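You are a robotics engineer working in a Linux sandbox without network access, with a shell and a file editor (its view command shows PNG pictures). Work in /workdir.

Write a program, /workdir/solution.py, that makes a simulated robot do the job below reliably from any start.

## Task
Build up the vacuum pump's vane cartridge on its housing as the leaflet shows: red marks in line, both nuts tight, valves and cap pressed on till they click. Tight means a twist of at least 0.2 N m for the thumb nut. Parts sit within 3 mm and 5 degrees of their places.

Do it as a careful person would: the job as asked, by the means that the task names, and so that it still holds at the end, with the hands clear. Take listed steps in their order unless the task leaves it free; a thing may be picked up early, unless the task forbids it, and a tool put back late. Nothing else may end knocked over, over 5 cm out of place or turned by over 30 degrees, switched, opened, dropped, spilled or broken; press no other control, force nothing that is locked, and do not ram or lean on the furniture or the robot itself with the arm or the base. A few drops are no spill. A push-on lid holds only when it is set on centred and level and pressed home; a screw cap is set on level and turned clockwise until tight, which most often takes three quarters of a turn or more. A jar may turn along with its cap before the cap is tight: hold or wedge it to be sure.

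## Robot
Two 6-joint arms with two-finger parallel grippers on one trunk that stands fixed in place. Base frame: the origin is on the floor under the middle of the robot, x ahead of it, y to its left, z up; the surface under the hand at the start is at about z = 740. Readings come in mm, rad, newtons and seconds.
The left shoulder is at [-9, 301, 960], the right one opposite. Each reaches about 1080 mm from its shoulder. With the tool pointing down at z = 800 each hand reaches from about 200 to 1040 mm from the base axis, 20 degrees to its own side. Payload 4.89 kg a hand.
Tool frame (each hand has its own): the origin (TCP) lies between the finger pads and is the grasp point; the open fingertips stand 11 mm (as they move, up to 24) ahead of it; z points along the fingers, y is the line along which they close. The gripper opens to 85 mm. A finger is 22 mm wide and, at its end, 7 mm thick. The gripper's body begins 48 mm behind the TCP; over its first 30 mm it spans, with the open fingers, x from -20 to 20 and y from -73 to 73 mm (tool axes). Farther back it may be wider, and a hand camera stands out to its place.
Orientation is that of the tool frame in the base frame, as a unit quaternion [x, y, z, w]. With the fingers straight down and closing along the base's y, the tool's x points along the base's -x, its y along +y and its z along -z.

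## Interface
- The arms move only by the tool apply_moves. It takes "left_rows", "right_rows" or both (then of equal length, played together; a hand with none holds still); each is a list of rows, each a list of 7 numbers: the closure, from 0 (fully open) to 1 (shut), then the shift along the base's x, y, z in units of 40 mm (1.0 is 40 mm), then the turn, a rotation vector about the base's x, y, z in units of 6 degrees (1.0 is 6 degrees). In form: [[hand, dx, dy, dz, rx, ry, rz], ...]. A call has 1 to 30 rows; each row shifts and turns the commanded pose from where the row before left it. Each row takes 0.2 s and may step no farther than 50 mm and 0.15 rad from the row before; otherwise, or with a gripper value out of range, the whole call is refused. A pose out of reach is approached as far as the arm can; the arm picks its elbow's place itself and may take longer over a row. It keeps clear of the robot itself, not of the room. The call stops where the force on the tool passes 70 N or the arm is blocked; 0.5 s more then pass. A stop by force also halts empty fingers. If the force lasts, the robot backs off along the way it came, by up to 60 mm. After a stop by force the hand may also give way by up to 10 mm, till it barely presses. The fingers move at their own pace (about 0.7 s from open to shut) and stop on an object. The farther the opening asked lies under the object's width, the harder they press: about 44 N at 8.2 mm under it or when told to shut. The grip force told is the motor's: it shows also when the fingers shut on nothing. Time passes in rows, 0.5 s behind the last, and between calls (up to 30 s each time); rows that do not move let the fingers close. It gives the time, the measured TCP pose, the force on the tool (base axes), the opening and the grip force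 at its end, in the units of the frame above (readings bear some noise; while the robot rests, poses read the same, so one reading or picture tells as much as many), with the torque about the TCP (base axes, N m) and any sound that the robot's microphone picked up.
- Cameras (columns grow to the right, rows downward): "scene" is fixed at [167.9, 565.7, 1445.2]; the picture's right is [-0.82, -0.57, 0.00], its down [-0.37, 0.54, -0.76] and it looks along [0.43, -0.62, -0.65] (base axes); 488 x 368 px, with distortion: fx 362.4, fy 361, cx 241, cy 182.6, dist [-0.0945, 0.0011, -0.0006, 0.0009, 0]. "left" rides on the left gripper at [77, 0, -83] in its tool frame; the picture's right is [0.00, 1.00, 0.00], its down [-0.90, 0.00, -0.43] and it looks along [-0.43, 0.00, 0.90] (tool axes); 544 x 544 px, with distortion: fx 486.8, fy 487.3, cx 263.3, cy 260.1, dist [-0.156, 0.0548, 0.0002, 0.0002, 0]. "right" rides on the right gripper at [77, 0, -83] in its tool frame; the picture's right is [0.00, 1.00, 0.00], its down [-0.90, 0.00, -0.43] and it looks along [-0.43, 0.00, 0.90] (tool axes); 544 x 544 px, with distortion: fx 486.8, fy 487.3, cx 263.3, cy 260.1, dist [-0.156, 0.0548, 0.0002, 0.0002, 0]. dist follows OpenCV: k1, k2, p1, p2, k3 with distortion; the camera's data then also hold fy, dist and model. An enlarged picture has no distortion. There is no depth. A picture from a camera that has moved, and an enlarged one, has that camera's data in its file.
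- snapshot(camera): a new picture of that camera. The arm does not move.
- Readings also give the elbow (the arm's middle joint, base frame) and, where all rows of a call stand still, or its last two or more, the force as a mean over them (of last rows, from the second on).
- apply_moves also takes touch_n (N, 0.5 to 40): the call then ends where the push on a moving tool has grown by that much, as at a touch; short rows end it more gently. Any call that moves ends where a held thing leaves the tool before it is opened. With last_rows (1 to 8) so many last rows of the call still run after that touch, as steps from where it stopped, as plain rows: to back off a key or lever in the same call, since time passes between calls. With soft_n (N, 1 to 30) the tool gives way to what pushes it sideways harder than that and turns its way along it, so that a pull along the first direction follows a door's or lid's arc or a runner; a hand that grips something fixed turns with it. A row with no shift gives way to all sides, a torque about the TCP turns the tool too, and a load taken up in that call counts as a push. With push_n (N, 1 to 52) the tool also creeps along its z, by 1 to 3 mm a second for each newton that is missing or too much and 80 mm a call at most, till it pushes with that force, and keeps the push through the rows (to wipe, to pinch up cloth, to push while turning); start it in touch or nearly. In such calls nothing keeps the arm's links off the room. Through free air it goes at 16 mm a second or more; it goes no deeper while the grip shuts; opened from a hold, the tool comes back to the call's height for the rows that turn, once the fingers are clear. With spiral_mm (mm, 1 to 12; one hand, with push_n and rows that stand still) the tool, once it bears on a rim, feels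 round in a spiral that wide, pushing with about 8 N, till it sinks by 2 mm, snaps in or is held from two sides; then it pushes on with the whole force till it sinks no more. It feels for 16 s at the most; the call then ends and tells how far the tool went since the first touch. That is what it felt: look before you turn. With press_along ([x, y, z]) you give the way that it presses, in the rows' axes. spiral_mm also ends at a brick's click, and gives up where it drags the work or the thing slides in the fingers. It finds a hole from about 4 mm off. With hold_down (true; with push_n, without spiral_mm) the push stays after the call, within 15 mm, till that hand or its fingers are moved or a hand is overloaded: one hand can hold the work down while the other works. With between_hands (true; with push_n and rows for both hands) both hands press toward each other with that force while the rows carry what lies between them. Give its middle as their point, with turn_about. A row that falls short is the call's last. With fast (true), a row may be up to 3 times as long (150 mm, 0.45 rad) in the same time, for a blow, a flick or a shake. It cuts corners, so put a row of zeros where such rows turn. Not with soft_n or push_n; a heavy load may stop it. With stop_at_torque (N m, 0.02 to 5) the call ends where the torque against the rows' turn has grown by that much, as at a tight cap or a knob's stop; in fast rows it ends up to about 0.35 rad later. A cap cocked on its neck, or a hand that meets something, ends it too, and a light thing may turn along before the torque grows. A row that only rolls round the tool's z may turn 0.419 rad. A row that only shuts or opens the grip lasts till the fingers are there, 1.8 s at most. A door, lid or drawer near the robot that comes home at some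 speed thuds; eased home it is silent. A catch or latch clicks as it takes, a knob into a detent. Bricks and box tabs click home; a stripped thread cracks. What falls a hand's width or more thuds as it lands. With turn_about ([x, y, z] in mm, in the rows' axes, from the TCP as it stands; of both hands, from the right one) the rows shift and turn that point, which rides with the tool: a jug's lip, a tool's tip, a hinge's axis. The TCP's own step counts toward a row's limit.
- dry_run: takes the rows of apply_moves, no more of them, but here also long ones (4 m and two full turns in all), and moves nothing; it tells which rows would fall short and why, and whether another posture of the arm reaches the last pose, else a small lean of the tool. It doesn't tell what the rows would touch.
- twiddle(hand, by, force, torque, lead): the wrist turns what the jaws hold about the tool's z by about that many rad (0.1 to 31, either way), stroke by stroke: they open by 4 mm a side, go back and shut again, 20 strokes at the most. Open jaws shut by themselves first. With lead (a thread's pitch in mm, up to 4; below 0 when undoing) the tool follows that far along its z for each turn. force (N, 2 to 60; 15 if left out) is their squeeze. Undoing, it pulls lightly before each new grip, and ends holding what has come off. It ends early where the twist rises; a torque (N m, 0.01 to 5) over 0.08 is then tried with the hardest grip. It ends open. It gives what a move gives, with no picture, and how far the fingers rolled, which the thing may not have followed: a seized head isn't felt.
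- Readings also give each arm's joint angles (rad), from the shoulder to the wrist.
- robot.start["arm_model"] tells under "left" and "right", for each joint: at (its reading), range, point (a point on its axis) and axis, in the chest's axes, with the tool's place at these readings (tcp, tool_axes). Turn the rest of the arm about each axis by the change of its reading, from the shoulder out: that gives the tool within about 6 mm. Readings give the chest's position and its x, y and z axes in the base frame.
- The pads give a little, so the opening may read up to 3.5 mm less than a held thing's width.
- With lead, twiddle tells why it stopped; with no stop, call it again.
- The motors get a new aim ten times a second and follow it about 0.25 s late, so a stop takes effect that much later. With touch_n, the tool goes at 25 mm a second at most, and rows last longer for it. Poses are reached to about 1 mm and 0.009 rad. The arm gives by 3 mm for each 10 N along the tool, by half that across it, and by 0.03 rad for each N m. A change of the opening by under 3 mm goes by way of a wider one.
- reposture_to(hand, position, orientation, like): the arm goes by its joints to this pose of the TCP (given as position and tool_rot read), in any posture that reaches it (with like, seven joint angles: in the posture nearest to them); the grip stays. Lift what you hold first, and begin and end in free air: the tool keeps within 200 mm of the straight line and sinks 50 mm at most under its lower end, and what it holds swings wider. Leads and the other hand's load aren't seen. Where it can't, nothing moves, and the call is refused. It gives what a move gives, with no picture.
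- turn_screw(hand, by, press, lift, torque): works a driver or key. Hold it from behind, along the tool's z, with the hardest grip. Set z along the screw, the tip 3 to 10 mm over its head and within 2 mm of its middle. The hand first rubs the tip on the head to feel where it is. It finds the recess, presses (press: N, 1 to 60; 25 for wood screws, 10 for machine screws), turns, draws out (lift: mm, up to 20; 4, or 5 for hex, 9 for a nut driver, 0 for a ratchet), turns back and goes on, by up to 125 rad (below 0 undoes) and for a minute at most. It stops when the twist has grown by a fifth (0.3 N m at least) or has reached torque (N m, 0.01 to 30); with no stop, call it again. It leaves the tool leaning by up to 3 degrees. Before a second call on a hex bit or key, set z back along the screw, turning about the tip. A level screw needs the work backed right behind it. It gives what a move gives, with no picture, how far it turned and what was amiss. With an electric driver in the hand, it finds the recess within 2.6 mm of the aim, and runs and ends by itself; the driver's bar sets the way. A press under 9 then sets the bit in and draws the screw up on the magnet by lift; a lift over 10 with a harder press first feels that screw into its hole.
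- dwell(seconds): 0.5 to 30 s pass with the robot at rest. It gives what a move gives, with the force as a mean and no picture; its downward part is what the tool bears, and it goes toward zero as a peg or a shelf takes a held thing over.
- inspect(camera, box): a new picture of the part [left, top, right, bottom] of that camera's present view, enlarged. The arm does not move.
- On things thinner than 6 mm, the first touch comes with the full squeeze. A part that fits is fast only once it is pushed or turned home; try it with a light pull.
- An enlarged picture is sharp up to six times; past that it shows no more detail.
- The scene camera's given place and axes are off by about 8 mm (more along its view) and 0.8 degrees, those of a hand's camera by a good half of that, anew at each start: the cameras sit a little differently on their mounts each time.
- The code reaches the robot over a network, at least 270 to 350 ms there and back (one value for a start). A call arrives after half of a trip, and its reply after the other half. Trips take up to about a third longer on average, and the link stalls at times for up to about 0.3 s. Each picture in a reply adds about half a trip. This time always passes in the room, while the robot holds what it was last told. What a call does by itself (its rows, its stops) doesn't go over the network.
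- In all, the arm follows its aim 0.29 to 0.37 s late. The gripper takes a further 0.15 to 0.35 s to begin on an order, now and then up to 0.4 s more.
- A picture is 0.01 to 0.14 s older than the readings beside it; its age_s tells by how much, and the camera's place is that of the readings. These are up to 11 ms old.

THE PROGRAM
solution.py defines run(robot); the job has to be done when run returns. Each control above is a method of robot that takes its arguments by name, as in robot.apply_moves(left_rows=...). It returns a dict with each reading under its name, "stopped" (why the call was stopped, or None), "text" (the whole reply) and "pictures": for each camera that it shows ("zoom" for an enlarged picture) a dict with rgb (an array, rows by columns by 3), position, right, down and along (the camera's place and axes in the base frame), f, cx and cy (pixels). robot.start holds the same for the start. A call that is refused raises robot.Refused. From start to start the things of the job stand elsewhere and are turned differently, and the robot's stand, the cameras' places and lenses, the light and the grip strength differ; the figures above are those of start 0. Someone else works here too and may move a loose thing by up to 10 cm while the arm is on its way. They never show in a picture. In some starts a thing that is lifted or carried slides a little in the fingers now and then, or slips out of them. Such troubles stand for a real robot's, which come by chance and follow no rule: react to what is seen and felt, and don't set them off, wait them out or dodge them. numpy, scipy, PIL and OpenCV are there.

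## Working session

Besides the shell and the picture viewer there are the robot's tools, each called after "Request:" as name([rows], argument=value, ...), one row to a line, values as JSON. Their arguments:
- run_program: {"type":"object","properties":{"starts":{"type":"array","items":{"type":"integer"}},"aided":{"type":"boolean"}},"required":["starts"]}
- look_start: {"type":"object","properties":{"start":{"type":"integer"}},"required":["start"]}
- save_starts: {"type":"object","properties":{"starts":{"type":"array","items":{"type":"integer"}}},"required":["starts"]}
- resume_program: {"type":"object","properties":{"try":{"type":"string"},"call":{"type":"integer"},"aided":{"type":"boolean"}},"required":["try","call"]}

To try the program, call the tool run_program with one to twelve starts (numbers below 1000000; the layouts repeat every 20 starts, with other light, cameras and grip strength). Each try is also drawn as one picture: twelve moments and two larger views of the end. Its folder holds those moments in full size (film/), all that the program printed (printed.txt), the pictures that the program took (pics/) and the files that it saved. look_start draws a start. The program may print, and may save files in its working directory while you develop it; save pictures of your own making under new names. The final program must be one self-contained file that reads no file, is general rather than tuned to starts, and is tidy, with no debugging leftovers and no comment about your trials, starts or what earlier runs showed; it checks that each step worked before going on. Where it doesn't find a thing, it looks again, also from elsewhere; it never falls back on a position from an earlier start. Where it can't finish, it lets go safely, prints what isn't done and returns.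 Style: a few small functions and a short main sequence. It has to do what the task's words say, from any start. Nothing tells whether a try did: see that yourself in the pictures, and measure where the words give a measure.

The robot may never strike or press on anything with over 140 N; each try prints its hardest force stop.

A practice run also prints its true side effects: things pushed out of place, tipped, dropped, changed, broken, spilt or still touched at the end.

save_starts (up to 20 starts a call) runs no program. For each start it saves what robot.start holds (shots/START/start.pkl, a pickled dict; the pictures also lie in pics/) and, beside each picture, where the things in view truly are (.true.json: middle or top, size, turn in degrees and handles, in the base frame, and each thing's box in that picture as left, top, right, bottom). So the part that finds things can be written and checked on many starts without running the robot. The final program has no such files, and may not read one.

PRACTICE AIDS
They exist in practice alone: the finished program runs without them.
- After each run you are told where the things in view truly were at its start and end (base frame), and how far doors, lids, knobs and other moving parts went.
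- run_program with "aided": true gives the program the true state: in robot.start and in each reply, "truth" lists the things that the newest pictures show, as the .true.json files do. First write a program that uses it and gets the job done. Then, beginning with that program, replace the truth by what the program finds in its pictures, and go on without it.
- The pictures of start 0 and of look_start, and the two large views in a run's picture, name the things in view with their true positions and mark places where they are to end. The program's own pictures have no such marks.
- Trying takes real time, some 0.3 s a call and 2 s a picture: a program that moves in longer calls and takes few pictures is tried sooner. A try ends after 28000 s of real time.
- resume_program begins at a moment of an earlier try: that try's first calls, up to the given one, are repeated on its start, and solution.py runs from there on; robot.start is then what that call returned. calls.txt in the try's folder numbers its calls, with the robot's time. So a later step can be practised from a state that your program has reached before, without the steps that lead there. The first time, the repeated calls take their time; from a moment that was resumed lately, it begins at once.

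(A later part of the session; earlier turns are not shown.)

```bash
cd /workdir && cat src/a_shapes.py src/b_vision.py
```

```text
"""Build up the vacuum pump's vane cartridge on its housing, in the order of the leaflet.

The hand cameras find the parts by colour and fit edge models to them.  Each part is picked
where the gripper has room, measured again in the fingers, set on under a force guard and then
looked at in its place.  Lengths are in mm, angles in degrees, poses are 4 x 4 matrices.
A part's frame has its origin in the middle of its underside, x along its long side.
"""
import re
from contextlib import suppress
from dataclasses import dataclass, field, replace
from functools import cached_property, lru_cache, partial
from itertools import product

import cv2
import numpy as np
from scipy.spatial.transform import Rotation

UP = np.array([0.0, 0.0, 1.0])


class Trouble(Exception):
    """Something went wrong in a way that calls for a fresh look and another try."""


class Missing(Exception):
    """A part cannot be found anywhere."""


# ---------------------------------------------------------------- poses

def pose(x=0.0, y=0.0, z=0.0, yaw=0.0, pitch=0.0, roll=0.0):
    matrix = np.eye(4)
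    matrix[:3, :3] = Rotation.from_euler("ZYX", [yaw, pitch, roll], degrees=True).as_matrix()
    matrix[:3, 3] = x, y, z
    return matrix


def inverse(matrix):
    return np.linalg.inv(matrix)


def apply(matrix, points):
    return np.asarray(points, float) @ matrix[:3, :3].T + matrix[:3, 3]


def nudged(matrix, shift, turn=(0.0, 0.0, 0.0)):
    """The pose shifted, and turned about its own origin, in the axes it is given in."""
    result = matrix.copy()
    result[:3, :3] = Rotation.from_rotvec(turn, degrees=True).as_matrix() @ matrix[:3, :3]
    result[:3, 3] += shift
    return result


def turn_between(start, end):
    return Rotation.from_matrix(end[:3, :3] @ start[:3, :3].T).as_rotvec(degrees=True)


def heading(matrix):
    """The turn about the vertical, read from the y axis, which stays level in all poses used."""
    return np.degrees(np.arctan2(-matrix[0, 1], matrix[1, 1]))


def leaning(matrix):
    """The angle between a pose's z axis and the vertical."""
    return np.degrees(np.arccos(min(1.0, abs(matrix[2, 2]))))


def wrap(angle, period=360.0):
    return (angle + period / 2) % period - period / 2


def apart(first, second):
    return np.linalg.norm(first[:2, 3] - second[:2, 3])


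# ---------------------------------------------------------------- shapes
# An edge sample is five vectors: its point, its tangent, the normals of the two faces that meet
# there, and a normal that makes it show as a crease (zero where it shows only as a silhouette).

@lru_cache(maxsize=500)
def outline(a, b, r, count):
    """Points and outward normals round a rectangle of half sides a, b with corner radius r."""
    angles = np.radians(np.arange(0, 360, 2.0) + 1)
    normals = np.c_[np.cos(angles), np.sin(angles)]
    ring = np.sign(normals) * [a - r, b - r] + r * normals
    ring, normals = np.vstack([ring, ring[:1]]), np.vstack([normals, normals[:1]])
    run = np.r_[0, np.cumsum(np.linalg.norm(np.diff(ring, axis=0), axis=1))]
    stops = (np.arange(count) + 0.5) * run[-1] / count
    points, normals = (np.c_[np.interp(stops, run, v[:, 0]), np.interp(stops, run, v[:, 1]),
                             np.zeros(count)] for v in (ring, normals))
    return points, normals / np.linalg.norm(normals, axis=1, keepdims=True)


def samples(*vectors):
    return np.stack(np.broadcast_arrays(*vectors), axis=1).astype(float)


def rim(a, b, r, z, count, face=UP):
    points, normals = outline(a, b, r, count)
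    return samples(points + z * UP, np.cross(UP, normals), face, normals, face)


def mark(x, y, z, r, count=12, a=None, b=None, face=UP):
    """The edge of a round or oblong hole, seen only from the side that it opens to."""
    points, normals = outline(a or r, b or r, r, count)
    return samples(points + [x, y, z], np.cross(UP, normals), face, face, face)


def line(start, end, count, face=UP):
    start, end = np.array(start, float), np.array(end, float)
    points = start + np.outer((np.arange(count) + 0.5) / count, end - start)
    return samples(points, (end - start) / np.linalg.norm(end - start), face, face, face)


def sides(a, b, r, heights):
    """Upright lines that show where they form the silhouette."""
    facets = 4 if r < 1 else 36
    angles = np.arange(facets) * 2 * np.pi / facets
    left = np.c_[np.cos(angles), np.sin(angles), 0 * angles]
    right = np.roll(left, -1, axis=0)
    middle = (left + right) / np.linalg.norm(left + right, axis=1, keepdims=True)
    points = np.sign(middle) * [a - r, b - r, 0] + r * middle
    return np.vstack([samples(points + z * UP, UP, left, right, 0 * UP) for z in heights])


def prism(a, b, r, foot, top, count):
    return np.vstack([rim(a, b, r, top, count), rim(a, b, r, foot, count // 2, -UP),
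                      sides(a, b, r, np.linspace(foot, top, 5)[1:-1])])


def moved(edges, matrix):
    result = edges @ matrix[:3, :3].T
    result[:, 0] += matrix[:3, 3]
    return result


STUDS = [(-37.0, 0.0), (37.0, 0.0)]
DOWEL_HOLES = [(-26.0, -20.5), (26.0, -20.5)]
NIPPLES = [(-17.0, 19.0), (17.0, 19.0)]
STUD_TOP, SHAFT_TOP, HOUSING_HEIGHT, FLANGE_HEIGHT = 87.2, 57.0, 40.0, 12.0
SLOTS, SLEEVES = [(x, -18.0) for x in (-54, -18, 18, 54)], [(-36.0, 18.0), (36.0, 18.0)]
RACK_HEIGHT, SLOT_DEPTH, SLEEVE_TOP, SLEEVE_DEPTH = 16.0, 4.0, 38.0, 25.6


def plate_edges(top, *more):
    holes = [mark(x, y, top, 3.05) for x, y in DOWEL_HOLES] + [mark(x, y, top, 3.3) for x, y in STUDS]
    return np.vstack([rim(47.9, 28.9, 11, top, 72), rim(47.9, 28.9, 11, 0, 24, -UP), *holes, *more])


def rotor_edges(top):
    body = prism(17.7, 17.7, 17.7, 0, top, 56)
    slots = [line((7.5 * sx, 2.5 * sy, top), (17 * sx, 2.5 * sy, top), 7) for sx in (-1, 1) for sy in (-1, 1)]
    return np.vstack([body[abs(body[:, 0, 1]) > 3], mark(0, 0, top, 0.2, 20, 5.55, 4.0), *slots])


@dataclass(eq=False)
class Kind:
    """A part's shape as it rests, upright or fallen."""
    name: str
    colour: str
    size: tuple             # half length, half width, corner radius, height
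    period: float           # the turn after which it looks the same; 0 for round parts
    edges: np.ndarray
    bite: float = 6.0       # how far the fingertips reach down its sides
    neck: float = 0.0       # the height below which it is too narrow to grip
    righted: "Kind" = None  # what a fallen kind becomes by a quarter turn that lifts its x axis
    turn: np.ndarray = field(default_factory=pose)  # the upright part's pose in this frame

    @property
    def height(self):
        return self.size[3]

    @property
    def upright(self):
        return self.righted.upright if self.righted else self

    def above(self, z):
        """The same kind with only those edges that lie over a height."""
        return replace(self, edges=self.edges[self.edges[:, 0, 2] > z])


def round_kind(name, colour, r, height, foot, top, *more, **rest):
    return Kind(name, colour, (r, r, r, height), 0, np.vstack([prism(r, r, r, foot, top, 40), *more]), **rest)


def vane_kind(name, colour, height, bite):
    return Kind(name, colour, (6.25, 1.95, 0.5, height), 180, prism(6.25, 1.95, 0.5, 0.6, height - 1.2, 32), bite)


def lying(kind, period, yaw=0):
    """A kind on its side; with a yaw of 90, on its broad side."""
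    deep, wide = kind.size[1::-1] if yaw else kind.size[:2]
    turn = pose(-kind.height / 2, 0, deep, pitch=90) @ pose(yaw=yaw)
    return Kind(kind.name, kind.colour, (kind.height / 2, wide, 0.5, 2 * deep), period, moved(kind.edges, turn),
                deep + 5, righted=kind, turn=turn)


def upside_down(side, *marks):
    kind = side.righted
    turn = pose(z=kind.height, pitch=180)
    rims = kind.edges[np.hypot(*kind.edges[:, 0, :2].T) > kind.size[0] - 1]
    return Kind(kind.name, kind.colour, kind.size, 0, np.vstack([moved(rims, turn), *marks]),
                kind.height - 3, righted=side, turn=turn)


PLATE = (48.0, 29.0, 11.0)
SEAL = round_kind("shaft seal", "red", 11, 8, 0.25, 7.85, mark(0, 0, 7.4, 6.6, 24), bite=4.5)
TALL_ROTOR, SHORT_ROTOR = (Kind(name, "steel", (17.7, 17.7, 17.7, h), 180, rotor_edges(h), 12)
                           for name, h in (("tall rotor", 23.8), ("short rotor", 15.8)))
TALL_STATOR, SHORT_STATOR = (Kind(name, "steel", (*PLATE, h), 360, plate_edges(h, mark(0, 3.3, h, 22.1, 32)), bite)
                             for name, h, bite in (("tall stator", 24.0, 16), ("short stator", 16.0, 13)))
TALL_VANE, SHORT_VANE = vane_kind("tall vane", "brown", 23.6, 12), vane_kind("short vane", "black", 15.6, 8.5)
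MIDDLE_PLATE = Kind("middle plate", "steel", (*PLATE, 10.0), 360,
                    plate_edges(10, mark(0, 0, 10, 6.8, 16), mark(0, 22, 10, 2.75)), 8)
COVER = Kind("end cover", "steel", (*PLATE, 12.0), 360,
             plate_edges(12, mark(0, 0, 17, 8.6, 12), mark(0, 0, 17, 6.8, 12),
                         *[mark(x, y, 18.3, 3) for x, y in NIPPLES]), 10)
DOWEL = Kind("dowel pin", "steel", (2.5, 2.5, 2.5, 84.0), 0,
             np.vstack([sides(2.5, 2.5, 2.5, np.linspace(4, 80, 20)), rim(1.6, 1.6, 1.6, 84, 16),
                        rim(1.6, 1.6, 1.6, 0, 16, -UP)]), 9)
COLLAR = round_kind("spacer collar", "black", 8, 10, 0.6, 9.5, mark(0, 0, 10.1, 3.95, 16), bite=8)
NUT = round_kind("thumb nut", "brass", 12.45, 15, 5, 14.5, mark(0, 0, 15.2, 3.95, 16), bite=9, neck=5)
CAP = round_kind("bearing cap", "blue", 12.15, 12, 0.3, 11.2, bite=8)
VALVE = round_kind("exhaust valve", "green", 7, 12, 0.35, 11.3, bite=6)

FALLEN = {kind: [lying(kind, 180, 90), lying(kind, 180)] for kind in (TALL_VANE, SHORT_VANE)}
FALLEN |= {kind: [lying(kind, 180)] for kind in (SEAL, TALL_ROTOR, SHORT_ROTOR, DOWEL, COLLAR)}
FALLEN |= {kind: [side := lying(kind, 360), upside_down(side, *[mark(0, 0, kind.height, r, 20) for r in rings])]
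           for kind, rings in ((NUT, (3.9, 7)), (CAP, (9,)), (VALVE, (3.3,)))}

HOUSING = Kind("housing", "steel", (*PLATE, 0.0), 360,
               np.vstack([rim(48, 29, 11, 0, 96), mark(0, 0, 0, 11.65, 32),
                          *[mark(x, y, 0, 3.1, 16) for x, y in DOWEL_HOLES],
                          *[mark(x, y, STUD_TOP, 2.0) for x, y in STUDS],
                          *[moved(sides(2.85, 2.85, 2.85, np.linspace(5, 80, 12)), pose(x, y)) for x, y in STUDS]]))
RACK = Kind("rack", "steel", (75.0, 34.0, 0.5, RACK_HEIGHT), 360,
            np.vstack([rim(75, 34, 0.5, RACK_HEIGHT, 96), *[mark(x, y, SLEEVE_TOP, 6) for x, y in SLEEVES],
                       *[mark(x, y, RACK_HEIGHT, 0.2, 12, 7, 2.5) for x, y in SLOTS]]))


@dataclass(eq=False)
class Part:
    kind: Kind
    pose: np.ndarray
    score: float = 1.0
    sunk: float = 0.0  # how deep it stands in a hole or slot

    @property
    def size(self):
        return self.kind.size


@dataclass(eq=False)
class Solid:
    """Something to keep clear of: a rounded box that reaches down from its top without end."""
    pose: np.ndarray
    size: tuple


def post(frame, x, y, radius, height):
    return Solid(frame @ pose(x, y), (radius, radius, radius, height))


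def top_of(solid):
    return solid.pose[2, 3] + solid.size[3]


def distance_outside(size, points):
    """Signed distance in plan from a rounded rectangle."""
    a, b, r = size[:3]
    dx, dy = abs(points[..., 0]) - a + r, abs(points[..., 1]) - b + r
    return np.hypot(np.maximum(dx, 0), np.maximum(dy, 0)) + np.minimum(np.maximum(dx, dy), 0) - r


def distance_from(solid, points):
    local = apply(inverse(solid.pose), points)
    return np.maximum(distance_outside(solid.size, local), local[..., 2] - solid.size[3])


def surround(solid, margin, z, count=32):
    a, b, r, _ = solid.size
    return apply(solid.pose, outline(a + margin, b + margin, max(r + margin, 0.1), count)[0] + z * UP)


def overlap(first, second):
    """Whether either one's middle lies in the other."""
    return any(distance_outside(one.size, apply(inverse(one.pose), other.pose[:3, 3])) < 1.5
               for one, other in ((first, second), (second, first)))

# ---------------------------------------------------------------- pictures

def lookup(image, pixels):
    """An image's values at rows of pixels."""
    if image.dtype == bool:
        return cv2.remap(image.view(np.uint8), np.float32(pixels), None, cv2.INTER_NEAREST)
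    return cv2.remap(image, np.float32(pixels), None, cv2.INTER_LINEAR)


@lru_cache(maxsize=5)
def smoothed(view):
    return cv2.GaussianBlur(np.sqrt(view.rgb.astype(np.float32) + 2), (0, 0), 0.8)


@lru_cache(maxsize=3)
def edge_field(view, blur=0.0):
    """The edges' direction as a doubled angle, of length near 1 on an edge."""
    if blur:
        return cv2.GaussianBlur(edge_field(view), (0, 0), blur)
    dx, dy = (cv2.Sobel(smoothed(view), cv2.CV_32F, i, 1 - i, scale=1 / 8) for i in (1, 0))
    xx, yy, xy = (cv2.transform(first * second, np.ones((1, 3))) for first, second in ((dx, dx), (dy, dy), (dx, dy)))
    return np.dstack([xx - yy, 2 * xy]) / (xx + yy + 0.08)[..., None]


class View:
    """One picture of a hand camera, without distortion, placed by that camera's calibration."""

    def __init__(self, picture, camera):
        self.camera, self.rgb = camera, picture["rgb"]
        self.given_f, self.centre = picture["f"], np.array([picture["cx"], picture["cy"]])
        if "dist" in picture:
            lens = np.array([[picture["f"], 0, picture["cx"]], [0, picture["fy"], picture["cy"]], [0, 0, 1]])
            pinhole = lens.copy()
            pinhole[1, 1] = picture["f"]
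            self.rgb = cv2.undistort(self.rgb, lens, np.array(picture["dist"], float), None, pinhole)
        self.given = np.eye(4)
        self.given[:3, :3] = Rotation.from_matrix(
            np.array([picture["right"], picture["down"], picture["along"]]).T).as_matrix()
        self.given[:3, 3] = picture["position"]

    @property
    def pose(self):
        return nudged(self.given, -self.camera.offset) @ self.camera.error

    @property
    def tool(self):
        return nudged(self.given, -self.camera.offset) @ inverse(MOUNT)

    @property
    def f(self):
        return self.given_f * self.camera.scale

    def project(self, points):
        local = apply(inverse(self.pose), points)
        return local[..., :2] / local[..., 2:] * self.f + self.centre

    def on_plane(self, pixels, z):
        place = self.pose
        rays = np.c_[(pixels - self.centre) / self.f, np.ones(len(pixels))] @ place[:3, :3].T
        return place[:3, 3] + rays * (z - place[2, 3]) / rays[:, 2:]

    def pixels_per_mm(self, point):
        return self.f / apply(inverse(self.pose), point)[2]

    def share(self, mask, points):
        """The share of these points that falls on the mask."""
        return lookup(mask, self.project(points)[None]).mean()

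    @cached_property
    def clear(self):
        """The pixels that neither the border nor the open fingers cover."""
        mask = np.zeros(self.rgb.shape[:2], np.uint8)
        mask[3:-3, 3:-3] = 1
        for side in (-1, 1):
            finger = [(x, side * y, z) for x in (-15, 15) for y in (38, 65) for z in (-35, 15)]
< truncated lines 365-396 >
..."].astype(np.uint8), cv2.MORPH_OPEN, np.ones((5, 5)))
        _, labels, stats, _ = cv2.connectedComponentsWithStats(wide)
        masks["wood"] = (wide > 0) & (stats[labels, cv2.CC_STAT_AREA] > 3000)
        return masks


MOUNT = pose(77, 0, -83, pitch=-25.5) @ pose(yaw=90)


class Camera:
    """What is learnt about a hand camera: its true mount and focal length, and the wood's colour."""

    def __init__(self):
        self.error, self.scale, self.wood = np.eye(4), 1.0, None
        self.offset, self.offsets = np.zeros(3), []

    def view(self, picture, tool_position):
        view = View(picture, self)
        self.offsets.append((view.given @ inverse(MOUNT))[:3, 3] - tool_position)
        self.offset = np.median(self.offsets, axis=0)
        return view


# ---------------------------------------------------------------- fitting edge models

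def showing(edges, eye):
    """Which samples show from the eye, or from each of several eyes."""
    first, second, crease = (eye @ edges[:, k].T > (edges[:, 0] * edges[:, k]).sum(1) for k in (2, 3, 4))
    return (first ^ second) | crease


def measure(view, edges, reach):
    """Look across each showing sample for the picture's edge.

    Gives the points, how their pixels move across the edge as they move, the edges' distances
    in pixels and their weights."""
    place = view.pose
    edges = edges[showing(edges, place[:3, 3])]
    pixels = view.project(edges[:, 0])
    along = view.project(edges[:, 0] + 0.1 * edges[:, 1]) - pixels
    along /= np.linalg.norm(along, axis=1, keepdims=True)
    across = along[:, ::-1] * [-1, 1]
    steps = np.arange(-np.ceil(reach) - 1, np.ceil(reach) + 1.1, 0.5)
    profile = sum(lookup(smoothed(view), (pixels + k * along)[:, None] + across[:, None] * steps[:, None])
                  for k in (-1.2, 0, 1.2)) / 3
    slope, steps = np.linalg.norm(profile[:, 2:] - profile[:, :-2], axis=2), steps[1:-1]
    peaks = (slope[:, 1:-1] >= slope[:, :-2]) & (slope[:, 1:-1] >= slope[:, 2:])
    best = (peaks * np.sqrt(slope[:, 1:-1]) * np.exp(-(steps[1:-1] / reach) ** 2)).argmax(1)
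    rows = np.arange(len(best))
    before, peak, after = (slope[rows, best + k] for k in range(3))
    gaps = steps[best + 1] + np.clip(0.25 * (before - after) / np.minimum(before - 2 * peak + after, -1e-6), -1, 1)
    inside = ((pixels > reach + 2) & (pixels < len(view.rgb) - reach - 3)).all(1)
    weights = np.clip((peak - 0.1) / 0.3, 0, 1) * peaks[rows, best] * inside
    depth = (edges[:, 0] - place[:3, 3]) @ place[:3, 2]
    gradient = np.c_[across * view.f, -(across * (pixels - view.centre)).sum(1)] @ place[:3, :3].T
    return edges[:, 0], gradient / depth[:, None], gaps, weights


def solve(jacobian, gaps, weights, sigmas, done, spread):
    """A robust least-squares step; sigmas say how far each value may go from its first guess."""
    free = np.flatnonzero(sigmas)
    jacobian, stiffness, step = jacobian[:, free], np.asarray(sigmas, float)[free] ** -2, np.zeros(len(sigmas))
    for k in (3, 2, 1.5, 1, 1, 1):
        weighted = jacobian.T * (weights / (1 + ((gaps - jacobian @ step[free]) / (k * spread)) ** 2) ** 2)
        step[free] = np.linalg.solve(weighted @ jacobian + np.diag(stiffness), weighted @ gaps - stiffness * done[free])
    return step


def motion_jacobian(points, gradient, frame):
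    """How the samples' pixels move with a shift along, and a turn about, the frame's axes."""
    return np.c_[gradient @ frame[:3, :3], np.radians(np.cross(points - frame[:3, 3], gradient)) @ frame[:3, :3]]


def fit(views, kind, guess, sigmas, reach, axes=np.eye(4), pivot=(0, 0, 0)):
    """Fit a part's pose to pictures; its score is the share of the model that lies on edges."""
    found, done, frame = guess, np.zeros(6), axes.copy()
    scale = views[0].pixels_per_mm(guess[:3, 3])
    near = max(1.0, 0.25 * scale)
    for pixels in np.geomspace(max(reach * scale, 2 * near), 2 * near, 5):
        frame[:3, 3] = apply(found, pivot)
        points, gradient, gaps, weights = map(
            np.concatenate, zip(*[measure(view, moved(kind.edges, found), pixels) for view in views]))
        step = solve(motion_jacobian(points, gradient, frame), gaps, weights, sigmas, done, 0.4 * pixels)
        done += step
        found = nudged(frame, frame[:3, :3] @ step[:3], frame[:3, :3] @ step[3:]) @ inverse(frame) @ found
    hits = [weights * np.exp(-(gaps / near) ** 2)
            for _, _, gaps, weights in (measure(view, moved(kind.edges, found), 2 * near) for view in views)]
    return Part(kind, found, np.concatenate(hits).mean())


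def matches(view, field, edges, spots):
    """How well a model's edges run along the picture's when it stands at each of some spots."""
    place = view.pose
    shown = showing(edges, place[:3, 3] - spots)
    edges, shown = edges[shown.any(0)], shown[:, shown.any(0)]
    points, tangents = (np.float32(edges[:, k] @ place[:3, :3]).T[:, None] for k in (0, 1))
    x, y, z = np.float32(apply(inverse(place), spots)).T[..., None] + points
    x, y = x / z, y / z
    dx, dy = tangents[0] - x * tangents[2], tangents[1] - y * tangents[2]
    seen = lookup(field, np.dstack([v * float(view.f) + float(centre) for v, centre in zip((x, y), view.centre)]))
    match = (seen[..., 0] * (dy * dy - dx * dx) - seen[..., 1] * 2 * dx * dy) / (dx * dx + dy * dy + 1e-9)
    return (match * shown).sum(1) / shown.sum(1)


def scan(view, edges, spots, yaws, step):
    """Try a model at all spots and yaws; gives each spot's best score and yaw."""
    field = edge_field(view, round(max(0.6, 0.4 * step * view.pixels_per_mm(spots.mean(0))), 1))
    scores = [np.concatenate([matches(view, field, moved(edges, pose(yaw=yaw)), some)
                              for some in np.array_split(spots, len(spots) // 1000 + 1)]) for yaw in yaws]
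    return np.max(scores, axis=0), np.asarray(yaws)[np.argmax(scores, axis=0)]


def guesses(view, kind, mask, z, limit):
    """The likeliest poses of a kind that stands at height z with its top on the mask."""
    a, b, r, height = kind.size
    step = np.clip(b / 7, 0.8, 3.5)
    scale = view.pixels_per_mm(view.on_plane(view.centre[None], z)[0])
    window, stride = int(max(3, 2 * b * scale)), max(1, int(step * scale))
    rows, columns = np.nonzero(cv2.blur(np.float32(mask), (window, window))[::stride, ::stride] > 0.27)
    if not 0 < len(rows) < 30000:
        return []
    spots = view.on_plane(np.c_[columns, rows] * stride, z + height) - height * UP
    edges, yaws = kind.edges, np.arange(0, 180, 12.0 if a < 20 else 4.0)
    if r == b:
        edges, yaws = prism(a, b, r, 0, height, 28), [0.0]
    elif b > 20:
        edges, yaws = rim(a, b, r, height, 36), np.arange(0, 180, 6.0)
    scores, yaws = scan(view, edges, spots, yaws, step)
    found = []
    while len(found) < limit and scores.max() > 0.22:
        best = scores.argmax()
        found.append(pose(*spots[best], yaw=yaws[best]))
        scores[np.linalg.norm(spots - spots[best], axis=1) < max(b, 4)] = 0
    return found


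def settle_guess(view, kind, guess):
    """Fit a kind that stands flat near a rough pose, trying each way round that it may stand."""
    starts = [guess]
    if kind.period == 360:
        starts.append(guess @ pose(yaw=180))
    elif kind.period and kind.size[2] == kind.size[1]:
        centre = fit([view], kind, guess, (3, 3, 0, 0, 0, 0), 2).pose[:3, 3]
        starts = [pose(*centre, yaw=scan(view, kind.edges, centre[None], np.arange(0, 180, 4.0), 1)[1][0])]
    sigmas = (3, 3, 0, 0, 0, 10 if kind.period else 0)
    reach = np.clip(kind.size[1] / 8, 1.2, 3)
    return max((fit([view], kind, start, sigmas, reach) for start in starts), key=lambda part: part.score)


def identify(view, family, guess):
    """Which of a family of look-alikes fits best where the first one was guessed."""
    top = view.project(apply(guess, family[0].height * UP))[None]
    starts = [view.on_plane(top, guess[2, 3] + kind.height)[0] - kind.height * UP for kind in family]
    return max((settle_guess(view, kind, pose(*start, yaw=heading(guess))) for kind, start in zip(family, starts)),
               key=lambda part: part.score)


def fringe(view, part, margin):
    """Pixels at a margin in mm round a part's silhouette, one for each direction."""
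    pixels = view.project(np.vstack([surround(part, 0, z, 64) for z in (0, part.size[3])]))
    directions = outline(1, 1, 1, 24)[1][:, :2]
    reach = pixels @ directions.T
    scale = view.pixels_per_mm(part.pose[:3, 3])
    weights = np.exp((reach - reach.max(0)) / (0.3 * scale))
    return ((weights / weights.sum(0)).T @ pixels + directions * margin * scale)[None]


def looks_right(view, part):
    """Whether a part is in full view, of its own colour and stands out from what is round it."""
    kind, colour = part.kind, view.colours[part.kind.colour]
    face = surround(part, -min(2.0, kind.size[1] * 0.6), kind.height - 0.5)
    if view.share(view.clear, surround(part, 0, kind.height)) < 0.85 or view.share(colour, face) < 0.5:
        return False
    if kind.colour == "steel":
        return True
    inside, outside = fringe(view, part, -1.2), fringe(view, part, 2.5)
    if lookup(colour, inside).mean() < (0.75 if kind.period else 0.5):
        return False
    if kind.colour == "black":
        contrast = view.lightness(outside) - view.lightness(inside)
        return np.percentile(contrast, 15 if kind.period else 45) > 0.15
    return lookup(colour, outside).mean() < 0.4


def silhouettes(view, solids, floor, grow):
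    mask = np.zeros(view.rgb.shape[:2], np.uint8)
    for solid in solids:
        count = int(24 + solid.size[0])
        points = np.vstack([surround(solid, grow, z, count) for z in (0, solid.size[3] + grow)])
        points[:, 2] = np.maximum(points[:, 2], floor)
        points = points[apply(inverse(view.pose), points)[:, 2] > 20]
        if len(points):
            cv2.fillConvexPoly(mask, cv2.convexHull(np.int32(view.project(points).round())), 1)
    return mask > 0


def detect(view, family, z, free, limit=5):
    """All parts of a family of look-alikes that stand at height z on the free pixels."""
    mask = view.colours[family[0].colour] & free
    found = [identify(view, family, guess) for guess in guesses(view, family[0], mask, z, limit)]
    return strongest([part for part in found if part.score > 0.42 and looks_right(view, part)
                      and view.share(free, np.vstack([surround(part, -1, z) for z in (1, part.size[3])])) > 0.6])


def strongest(parts):
    kept = []
    for part in sorted(parts, key=lambda part: -part.score):
        if not any(overlap(part, other) for other in kept):
            kept.append(part)
    return kept


def refind(view, kind, guess, radius, turn=0.0):
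    """Find a part again that stands within some way of a guess."""
    step = np.clip(kind.size[1] / 12, 0.7, 1.5)
    span = np.arange(-radius, radius + step, step)
    spots = guess[:3, 3] + np.array([(x, y, 0) for x in span for y in span])
    scores, yaws = scan(view, kind.edges, spots, heading(guess) + np.arange(-turn, turn + 1, 2.0), step)
    start = pose(*spots[scores.argmax()], yaw=yaws[scores.argmax()])
    return fit([view], kind, start, (3, 3, 0, 0, 0, 5 if kind.period else 0), 1.5 * step)


def find_over(view, kind, seat, height):
    """Find a part by its top, at its seat or up to some height over it."""
    top = kind.above(kind.height - (9 if kind is DOWEL else 3))
    spots = seat[:3, 3] + np.outer(np.arange(-1, height, 0.5), UP)
    scores, _ = scan(view, top.edges, spots, [heading(seat)], 1)
    starts = [seat, pose(*spots[scores.argmax()], heading(seat))]
    found = [fit([view], top, start, (0.6, 0.6, 2, 0, 0, 2 if kind.period else 0), 1.3) for start in starts]
    return found[1] if found[1].score > found[0].score + 0.1 else found[0]


def shows_colour(view, part):
    """Whether a part's place on the stack has the part's colour."""
    kind = part.kind
    if kind.name != SHORT_VANE.name:
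        face = surround(part, -min(2.0, kind.size[1] * 0.6), kind.height - 0.3)
        return kind.colour == "steel" or view.share(view.colours[kind.colour], face) > 0.25
    # A black vane shows in its dark slot only by the still darker lines along its sides.
    across = np.array([[(x, y, kind.height) for y in np.linspace(-6, 6, 49)] for x in np.linspace(-2, 2, 9)])
    light = view.lightness(view.project(apply(part.pose, across)))
    say("slot", np.median(light.min(1)) - (np.median(light[:, [0, -1]]) + view.camera.wood[2]) / 2)
    return np.median(light.min(1)) < (np.median(light[:, [0, -1]]) + view.camera.wood[2]) / 2 - 1.65


def housings(view, bench):
    """What may be the housing: a steel plate of its pattern on a dark flange."""
    found = []
    dark = view.colours["black"] | view.colours["blue"]
    wide = cv2.morphologyEx(np.uint8(dark), cv2.MORPH_OPEN, np.ones((5, 5)))
    near = cv2.distanceTransform(1 - wide, cv2.DIST_L2, 3) < 40
    for guess in guesses(view, HOUSING, view.colours["steel"] & near, bench + HOUSING_HEIGHT, 4):
        part = max((fit([view], HOUSING, guess @ pose(yaw=yaw), (4, 4, 8, 0, 0, 10), 4) for yaw in (0, 180)),
                   key=lambda part: part.score)
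        part.score *= view.share(dark, surround(part, 10, FLANGE_HEIGHT - HOUSING_HEIGHT)) ** 0.5
        found.append(part)
    return found


def calibrate(views, housing):
    """Fit one camera's mount and focal length, and the housing's pose, to views of the housing."""
    camera, done = views[0].camera, np.zeros(11)
    sigmas = np.array([15, 15, 25, 1.5, 1.5, 1.5, 0.6, 30, 30, 30, 10])

    def sighted(view, depth):
        camera.error, camera.scale = pose(z=depth), 1.0
        return fit([view], HOUSING, refind(view, HOUSING, housing, 24, 2).pose, (5, 5, 8, 1, 1, 2), 3)

    depth = max((0, -12, 12, -24, 24), key=lambda depth: sighted(views[1], depth).score)
    seen = [sighted(view, depth).pose for view in views]
    for reach in (12, 8, 5, 4, 3, 3):
        blocks = []
        for view, own in zip(views, seen):
            points, gradient, gaps, weights = measure(view, moved(HOUSING.edges, own), reach)
            gaps += (gradient * (points - apply(housing @ inverse(own), points))).sum(1)
            depth = apply(inverse(view.pose), points)[:, 2]
            zoom = -0.01 * depth * (gradient @ view.pose[:3, 2])
            body = motion_jacobian(points, gradient, pose(*housing[:3, 3]))[:, [0, 1, 2, 5]]
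            blocks.append((np.c_[-motion_jacobian(points, gradient, view.pose), zoom, body], gaps, weights))
        jacobian, gaps, weights = map(np.concatenate, zip(*blocks))
        step = solve(jacobian, gaps, weights * 0.2, sigmas, done, 0.35 * reach)
        done += step
        camera.error = camera.error @ nudged(np.eye(4), step[:3], step[3:6])
        camera.scale *= 1 + step[6] / 100
        housing = nudged(housing, step[7:10], step[10] * UP)
        seen = [housing] * len(views)
    return fit(views, HOUSING, housing, np.zeros(6), 0)
```

```bash
cd /workdir && sed -n 72,112p src/b_vision.py; cat src/c_bench.py src/d_arm.py
```

```text
        """The pixels that neither the border nor the open fingers cover."""
        mask = np.zeros(self.rgb.shape[:2], np.uint8)
        mask[3:-3, 3:-3] = 1
        for side in (-1, 1):
            finger = [(x, side * y, z) for x in (-15, 15) for y in (38, 65) for z in (-35, 15)]
            corners = self.project(apply(self.tool, finger)).astype(np.int32)
            cv2.fillConvexPoly(mask, cv2.convexHull(corners), 0)
        return mask > 0

    def lightness(self, pixels):
        return np.log(lookup(smoothed(self), pixels) ** 2 + 4).mean(-1)

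    @cached_property
    def colours(self):
        """Masks of the parts' colours, judged against the bench's wood round about."""
        r, g, b = cv2.split(np.log(cv2.GaussianBlur(self.rgb.astype(np.float32), (0, 0), 0.7) + 6))
        tones = np.dstack([r - b, g - (r + b) / 2, (r + g + b) / 3])  # warmth, greenness, lightness
        if self.camera.wood is None:
            seen = tones[self.clear]
            self.camera.wood = np.median(seen[seen[:, 0] > np.percentile(seen[:, 0], 40)], axis=0)
        alike = (abs(tones[..., :2] - self.camera.wood[:2]) < [0.15, 0.05]).all(axis=2) & self.clear
        wood = mean = np.median(tones[alike], axis=0) if alike.sum() > 2000 else self.camera.wood
        for limit, spread in ((0.22, 8), (0.15, 3)):
            weight = (abs(tones - wood) < [limit, 0.07, 3 * limit]).all(axis=2, keepdims=True) * np.float32(1)
            sums = cv2.resize(np.dstack([tones * weight, weight]), (68, 68), interpolation=cv2.INTER_AREA)
            sums = cv2.GaussianBlur(sums, (0, 0), spread) + np.float32(1e-3 * np.r_[mean, 1])
            wood = cv2.resize(sums[..., :3] / sums[..., 3:], tones.shape[1::-1])
        warm, green, light = cv2.split(tones - wood)
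        masks = {"green": (green > 0.15) & (warm < -0.05) & (light < 0.25),
                 "brass": (green > 0.07) & ((warm > 0.15) | ((light > 0.25) & (warm > -0.2))),
                 "red": (green < -0.14) & (warm > -0.1), "brown": (green < -0.04) & (warm > 0.1),
                 "blue": (warm < -0.7) & (green < 0.1) & (light > -1.3),
                 "steel": (warm < -0.2) & (warm > -0.75) & (abs(green) < 0.16) & (light > -1.1),
                 "black": (light < -0.5) & (abs(green) < 0.14) & (warm < 0.2) & (warm > -0.75),
                 "wood": (abs(warm) < 0.18) & (abs(green) < 0.07) & (light > -0.55)}
        masks = {name: mask & self.clear for name, mask in masks.items()}
        wide = cv2.morphologyEx(masks["wood"].astype(np.uint8), cv2.MORPH_OPEN, np.ones((5, 5)))
        _, labels, stats, _ = cv2.connectedComponentsWithStats(wide)
        masks["wood"] = (wide > 0) & (stats[labels, cv2.CC_STAT_AREA] > 3000)
        return masks



# ---------------------------------------------------------------- the bench

FAMILIES = [[SHORT_STATOR, TALL_STATOR, MIDDLE_PLATE, COVER], [TALL_ROTOR, SHORT_ROTOR],
            [NUT], [CAP], [SEAL], [VALVE], [TALL_VANE], [COLLAR], [SHORT_VANE]]
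LEAFLET_HALF_WIDTH, LEAFLET_LENGTH, LEAFLET_LEAN = 209.0, 320.0, 60.0


def wood_at(views, points):
    """Which points of the bench any picture shows as bare wood."""
    return np.any([(lookup(view.colours["wood"], view.project(points)) > 0)
                   & (apply(inverse(view.pose), points)[..., 2] > 50) for view in views], axis=0)


def find_leaflet(views, floor):
    """The leaflet's foot: the edge of the wide gap in the wood behind the housing."""
    cells = np.dstack([*np.mgrid[-600:600:2.0, 0:400:2.0], np.zeros((600, 200))])
    wood = wood_at(views, apply(floor, cells))
    feet = np.mgrid[-220:220:3.0, 70:220:2.0].reshape(2, -1).T

    def bare(yaw, margin):
        half = LEAFLET_HALF_WIDTH + margin
        border = [(x, -margin, 0) for x in np.linspace(-200, 200, 40)]
        border += [(side * half, y, 0) for side in (-1, 1) for y in range(10, 130, 10)]
        index = np.int32((feet[:, None] + apply(pose(yaw=yaw), border)[:, :2] + [600, 0]) / 2)
        return wood[index[..., 0], index[..., 1].clip(0, 199)].mean(1)

    yaws = np.arange(-15, 15.1, 1.0)
    scores = np.array([bare(yaw, 2) + bare(yaw, 7) - bare(yaw, -2) - bare(yaw, -7) for yaw in yaws])
    turn, foot = np.unravel_index(scores.argmax(), scores.shape)
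    paper = floor @ pose(*feet[foot], yaw=yaws[turn], roll=LEAFLET_LEAN)
    return Solid(paper @ pose(0, LEAFLET_LENGTH / 2, -200), (LEAFLET_HALF_WIDTH, LEAFLET_LENGTH / 2, 0.5, 200))


def find_walls(views, z):
    """The walls stand where the wood ends, ahead of the robot and to its right."""
    cells = np.dstack([*np.mgrid[200:1400:4.0, -900:600:4.0], np.full((300, 375), z)])
    wood = wood_at(views, cells)
    back, right = cells[wood.sum(1) > 25, 0, 0].max(), cells[0, wood.sum(0) > 25, 1].min()
    return [Solid(pose(back + 100, 0, z), (100, 2000, 1, 2000)), Solid(pose(0, right - 100, z), (2000, 100, 1, 2000))]


class Bench:
    """What is known of the bench: its fixtures, the loose parts, other things and what is built."""

    def __init__(self, housing, views):
        self.housing, self.z = housing, housing[2, 3] - HOUSING_HEIGHT
        self.floor = housing @ pose(z=-HOUSING_HEIGHT)
        self.flange = Solid(self.floor, (64, 44, 3, FLANGE_HEIGHT))
        self.leaflet, self.walls = find_leaflet(views, self.floor), find_walls(views, self.z)
        self.rack = self.find_rack(views)
        self.built = [Solid(self.floor, (*PLATE, HOUSING_HEIGHT))]
        self.rotor = np.eye(4)  # how the top rotor sits in the housing's frame
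        self.parts, self.clutter = self.pins(), []
        self.upset = set()      # the kinds that may have fallen over
        self.doubts, self.bumps = [], []  # sightings that did not hold, and what the fingers have met

    def find_rack(self, views):
        racks = []
        for view in sorted(views, key=lambda view: -view.colours["steel"][:360].sum()):
            racks = strongest(racks + detect(view, [RACK], self.z, self.open_pixels(view, [self.leaflet])))
            if racks and racks[0].score > 0.7:
                break
        if not racks:
            raise Trouble("the rack is not in sight")
        return racks[0]

    def pins(self):
        return [Part(DOWEL, self.rack.pose @ pose(x, y, SLEEVE_TOP - SLEEVE_DEPTH), 1.0, SLEEVE_DEPTH) for x, y in SLEEVES]

    def parts_of(self, kind):
        return [part for part in self.parts if part.kind.upright is kind]

    def top(self):
        """The topmost plate of the stack."""
        return [solid for solid in self.built if solid.size[:3] == PLATE][-1]

    def add(self, part):
        self.built.append(part)
        if part.kind is COVER:
            self.built += [post(part.pose, 0, 0, 8.6, 17), *[post(part.pose, x, y, 3, 18.3) for x, y in NIPPLES]]

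    def fixtures(self):
        """All that stands fast but the flange and the walls."""
        floor, rack = self.floor, self.rack.pose
        return [self.leaflet, self.rack, Solid(rack, (97, 11, 1, 6)), *[post(rack, x, y, 7, SLEEVE_TOP) for x, y in SLEEVES],
                Solid(self.housing, (5.1, 3.5, 1, SHAFT_TOP)), *[post(self.housing, x, y, 3, STUD_TOP) for x, y in STUDS],
                *[post(floor, x, y, 5.5, FLANGE_HEIGHT + 5) for x in (-56, 56) for y in (-36, 36)], *self.built]

    def obstacles(self, but=None):
        loose = [thing for thing in self.parts + self.clutter if but is None or not overlap(thing, but)]
        return [*self.fixtures(), self.flange, *self.walls, *loose, *self.bumps]

    def free_spots(self, kind, but=None):
        """The most open spot in front of the housing on each side, in the housing's frame."""
        solids, best = self.obstacles(but), []
        for side in (1, -1):
            spots = np.array([(side * x, y, 0) for x in range(0, 250, 15) for y in range(-300, -90, 15)], float)
            room = np.min([distance_outside(solid.size, apply(inverse(solid.pose) @ self.floor, spots))
                           for solid in solids], axis=0) - kind.size[0]
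            worths = np.minimum(room, 70) - 0.03 * np.linalg.norm(spots, axis=1)
            best.append((worths.max(), *spots[worths.argmax(), :2]))
        return [(x, y) for _, x, y in sorted(best, reverse=True)]

    def open_pixels(self, view, solids):
        """The pixels near bare wood that these solids do not cover."""
        reach = 45 * view.pixels_per_mm(view.on_plane(view.centre[None], self.z)[0])
        near = cv2.distanceTransform(np.uint8(~view.colours["wood"]), cv2.DIST_L2, 3) < reach
        return near & view.clear & ~silhouettes(view, solids + self.walls, self.z, 2)

    def in_view(self, view, thing):
        return (apply(inverse(view.pose), thing.pose[:3, 3])[2] > 50
                and view.share(view.clear, surround(thing, 0, min(thing.size[3], 24))) > 0.9)

    def visible(self, part, tool):
        """The share of a part that the camera sees past other things from a tool pose."""
        points = np.vstack([surround(part, -1, z, 8) for z in (part.sunk + 2, part.size[3])])
        rays = points + np.linspace(0.02, 1, 40)[:, None, None] * ((tool @ MOUNT)[:3, 3] - points)
        return np.mean(np.min([distance_from(solid, rays).min(0) for solid in self.obstacles(but=part)], axis=0) > 0)

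    def keep(self, found):
        """Put parts on the map, but for those that a close look has twice failed to show."""
        found = [part for part in found
                 if sum(doubt.kind is part.kind and overlap(doubt, part) for doubt in self.doubts) < 2]
        self.parts = strongest(found + [part for part in self.parts if part.score > 0.25])

    def observe(self, view, wanted):
        """Bring the loose things up to date with one picture."""
        perched = [part for part in self.parts if part.pose[2, 3] > self.z + 5]
        free = self.open_pixels(view, [*self.fixtures(), self.flange, *perched])
        for part in self.parts:
            if self.in_view(view, part) and view.share(free, surround(part, -1, part.size[3])) > 0.8:
                part.score *= 0.85 * (view.share(view.colours["wood"], surround(part, -1, part.size[3])) < 0.5)
        found = []
        for family in FAMILIES:
            kinds = [kind for kind in family if kind in wanted]
            new = detect(view, kinds, self.z, free) if kinds else []
            for kind in self.upset.intersection(kinds):
                new += [part for fallen in FALLEN.get(kind, []) for part in detect(view, [fallen], self.z, free)]
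            if family[0].colour != "black":
                free &= ~silhouettes(view, new, self.z, 1.5)
            found += [part for part in new if not any(overlap(part, solid) for solid in (self.flange, self.rack))]
        self.keep(found + self.racked_vanes(view) * (TALL_VANE in wanted))
        self.note_clutter(view, free)

    def racked_vanes(self, view):
        slots = [Part(TALL_VANE, self.rack.pose @ pose(x, y, RACK_HEIGHT - SLOT_DEPTH), 0.9, SLOT_DEPTH) for x, y in SLOTS]
        return [vane for vane in slots if self.in_view(view, vane)
                and view.share(view.colours["brown"], np.vstack([surround(vane, -1.5, z) for z in (12, 21)])) > 0.2]

    def note_clutter(self, view, free):
        """Keep as an obstacle whatever else lies on the wood."""
        scale = view.pixels_per_mm(view.on_plane(view.centre[None], self.z)[0])
        rest = free & ~view.colours["wood"] & ~silhouettes(view, [*self.fixtures(), self.flange, *self.parts], self.z, 5)
        rest = cv2.morphologyEx(np.uint8(rest), cv2.MORPH_OPEN, np.ones((int(3 * scale) + 1,) * 2))
        self.clutter = [thing for thing in self.clutter if not self.in_view(view, thing)]
        for contour in cv2.findContours(rest, cv2.RETR_EXTERNAL, cv2.CHAIN_APPROX_SIMPLE)[0]:
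            (x, y), (length, width), yaw = cv2.minAreaRect(np.float32(view.on_plane(contour[:, 0], self.z)[:, :2]))
            thing = Solid(pose(x, y, self.z, yaw), (length / 2, width / 2, 1, min(60, 1.5 * min(length, width))))
            if (max(length, width) < 120 and x > self.housing[0, 3] - 430
                    and view.share(view.colours["wood"], surround(thing, 4, 0)) > 0.6):
                self.clutter.append(thing)

    def search_top(self, view, support, kinds):
        """Look for small parts that rest on the flange, the rack or the stack."""
        z = top_of(support)
        layer = Solid(raised(support.pose, support.size[3]), (*support.size[:3], 16))
        free = view.clear & silhouettes(view, [layer], z, 6) & ~silhouettes(view, standing_out(self.fixtures(), z), z, 0)
        self.keep([part for kind in kinds if kind.size[1] < 20 for part in detect(view, [kind], z, free, 12)
                   if part.score > 0.56 and distance_from(support, raised(part.pose, -9)[:3, 3]) < -1.5])

    def watch_rotor(self, view, housing):
        """Note how the top rotor sits, as long as it is in sight."""
        rotors = [part for part in self.built if isinstance(part, Part) and part.kind in (TALL_ROTOR, SHORT_ROTOR)]
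        if rotors and top_of(rotors[-1]) > top_of(self.top()) - 2:
            seat = housing @ inverse(self.housing) @ rotors[-1].pose
            seen = fit([view], rotors[-1].kind.above(12), seat, (0.4, 0.4, 0, 0, 0, 4), 1.5)
            self.rotor = inverse(seat) @ seen.pose if seen.score > 0.4 else np.eye(4)


# ---------------------------------------------------------------- the arms

DOWN = pose(pitch=180)
FULL_OPENING = 85.3
WRIST_BACK, WRIST_INSET, WRIST_LINK, FOREARM_OFFSET, ARM_REACH = 242.0, 134.0, 100.0, 127.0, 822.0
STILL = [0.0] * 6


def tip_ahead(opening):
    """How far the fingertips stand ahead of the TCP; they swing on links as they close."""
    return np.sqrt(57.5 ** 2 - (37 - (FULL_OPENING - opening) / 2) ** 2) - 33.3


def raised(matrix, height):
    return nudged(matrix, height * UP)


def aimed(point, distance, yaw, pitch=0.0, aside=0.0):
    """The tool pose from which the camera looks at a point."""
    return pose(*point, yaw, pitch) @ DOWN @ pose(pitch=-25.5) @ pose(0, aside, -distance, yaw=90) @ inverse(MOUNT)


class Arm:
    def __init__(self, robot, side):
        self.robot, self.side, self.camera = robot, side, Camera()
        self.lens = robot.start["pictures"][side]
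        self.outward = 1 if side == "left" else -1
        self.base = np.add(robot.start["arm_model"][side]["point"][0], robot.start["chest position"])
        self.rest = pose(450, 370 * self.outward, 1080) @ DOWN
        self.opening, self.clicks = FULL_OPENING, 0
        self.housing = None  # the housing's pose as this arm's camera sees it
        self.held = None     # the grip on the part in the fingers
        self.note(robot.start)

    def note(self, reply):
        self.tool = pose(*reply[self.side + "_position"])
        self.tool[:3, :3] = Rotation.from_quat(reply[self.side + "_tool_rot"]).as_matrix()
        self.width = reply[self.side + "_width"]
        self.clicks += any(sound in reply["text"] for sound in ("snap", "click"))
        return reply

    # ---- what the arm can do

    def wrist(self, tool):
        """The wrist's centre, the way its link points, and the way across the arm's plane."""
        centre = apply(tool, -WRIST_BACK * UP)
        x, y, _ = centre - self.base
        angle = np.arctan2(y, x) + self.outward * np.arcsin(min(1, WRIST_INSET / np.hypot(x, y)))
        across = np.array([-np.sin(angle), np.cos(angle), 0])
        link = np.cross(tool[:3, 2], across)
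        return centre, link / np.linalg.norm(link), across

    def twist(self, tool):
        """How far the last joint is turned from its middle."""
        x, y, _ = self.wrist(tool)[1] @ tool[:3, :3]
        return np.degrees(np.arctan2(-y, -x))

    def joints(self, tool):
        """The middles of the three housings at the end of the forearm."""
        centre, link, across = self.wrist(tool)
        inner = centre - WRIST_LINK * link
        return np.array([centre, inner, inner + self.outward * FOREARM_OFFSET * across])

    def reaches(self, tool):
        span = np.sqrt(np.sum((self.joints(tool)[1] - self.base) ** 2) - WRIST_INSET ** 2)
        return 140 < span < ARM_REACH and abs(self.twist(tool)) < 160

    # ---- moving

    def rows(self, start, end, pace):
        """Rows along a straight line, turning the way round that the wrist can go."""
        turn = self.twist(end) - self.twist(start)
        turn += wrap(heading(end) - heading(start) - turn)
        lean = turn_between(start, pose(yaw=-turn) @ end)
        shift = end[:3, 3] - start[:3, 3]
        count = int(max(np.linalg.norm(shift) / pace, np.hypot(turn, np.linalg.norm(lean)) / 8.2)) + 1
        poses = [pose(yaw=turn * k / count) @ nudged(start, 0, lean * k / count) for k in range(count + 1)]
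        return [[*shift / count / 40, *turn_between(a, b) / 6] for a, b in zip(poses, poses[1:])]

    def play(self, rows, **options):
        """Run rows; only a guarded move may be stopped, and nothing held may get lost."""
        rows = [[float(v) for v in (1 - self.opening / FULL_OPENING, *row)] for row in rows]
        for first in range(0, len(rows), 30):
            reply = self.note(self.robot.apply_moves(**{self.side + "_rows": rows[first:first + 30]}, **options))
            if self.held and not self.held.fits(self.width):
                name, self.held = self.held.kind.name, None
                raise Trouble(f"the {name} has left the fingers")
            if reply["stopped"] and not options:
                raise Trouble(f"the {self.side} arm {reply['stopped']}")
            if reply["stopped"]:
                break
        return reply

    def move(self, *poses, pace=45.0, **options):
        """Go through poses, with a pause at each corner so that it is not cut."""
        rows, start = [], self.tool
        for end in poses:
            if end is poses[-1] or not np.allclose(start, end, rtol=0, atol=[0.02, 0.02, 0.02, 3]):
                rows += self.rows(start, end, pace) + [STILL] * (not options)
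                start = end
        return self.play(rows, **options)

    def settle(self, tool, point, tolerance):
        """Correct the pose till a point of the tool's frame stands at its place."""
        for _ in range(4):
            error = apply(tool, point) - apply(self.tool, point)
            askew = np.linalg.norm(turn_between(self.tool, tool)) > 0.55
            if np.linalg.norm(error * [1, 1, 0.5]) < tolerance and not askew:
                break
            self.play(self.rows(self.tool, tool if askew else nudged(self.tool, error), 45))

    def lower(self, z, touch):
        """Go straight down till the TCP is at a height or the push has grown by touch newtons."""
        return self.move(raised(self.tool, min(z - self.tool[2, 3], -1.0)), pace=3, touch_n=touch)

    def wiggle(self, centre, radius, twist):
        """Push down lightly while going to and fro across a spot, each time in a new direction."""
        share = np.linspace(0, 1, 29)
        way = radius * np.sin(7 * np.pi * share) * np.exp(1j * np.pi * share)
        path = np.c_[centre[0] + way.real, centre[1] + way.imag, twist * np.sin(4 * np.pi * share)]
        steps = np.diff(path, axis=0, prepend=[[*self.tool[:2, 3], 0]])
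        return self.play([[x / 40, y / 40, 0, 0, 0, yaw / 6] for x, y, yaw in steps], push_n=5, press_along=[0, 0, -1])

    def set_fingers(self, opening):
        self.held, self.opening = None, float(np.clip(opening, 0, FULL_OPENING))
        self.play([STILL])

    # ---- looking

    def snapshot(self):
        return self.camera.view(self.robot.snapshot(camera=self.side)["pictures"][self.side], self.tool[:3, 3])

    def close_up(self, point, radius):
        """An enlarged picture of what lies within a radius of a point."""
        lens, local = self.lens, apply(inverse(self.tool @ MOUNT @ self.camera.error), point)
        flat = local[:2] / local[2]
        half = np.clip(lens["f"] * radius / local[2], 46, 270)
        middle = flat * (1 + lens["dist"][0] * flat @ flat) * lens["f"] + [lens["cx"], lens["cy"]]
        middle = np.clip(middle, half, len(lens["rgb"]) - half)
        reply = self.robot.inspect(camera=self.side, box=[float(v) for v in (*middle - half, *middle + half)])
        return self.camera.view(reply["pictures"]["zoom"], self.tool[:3, 3])
```

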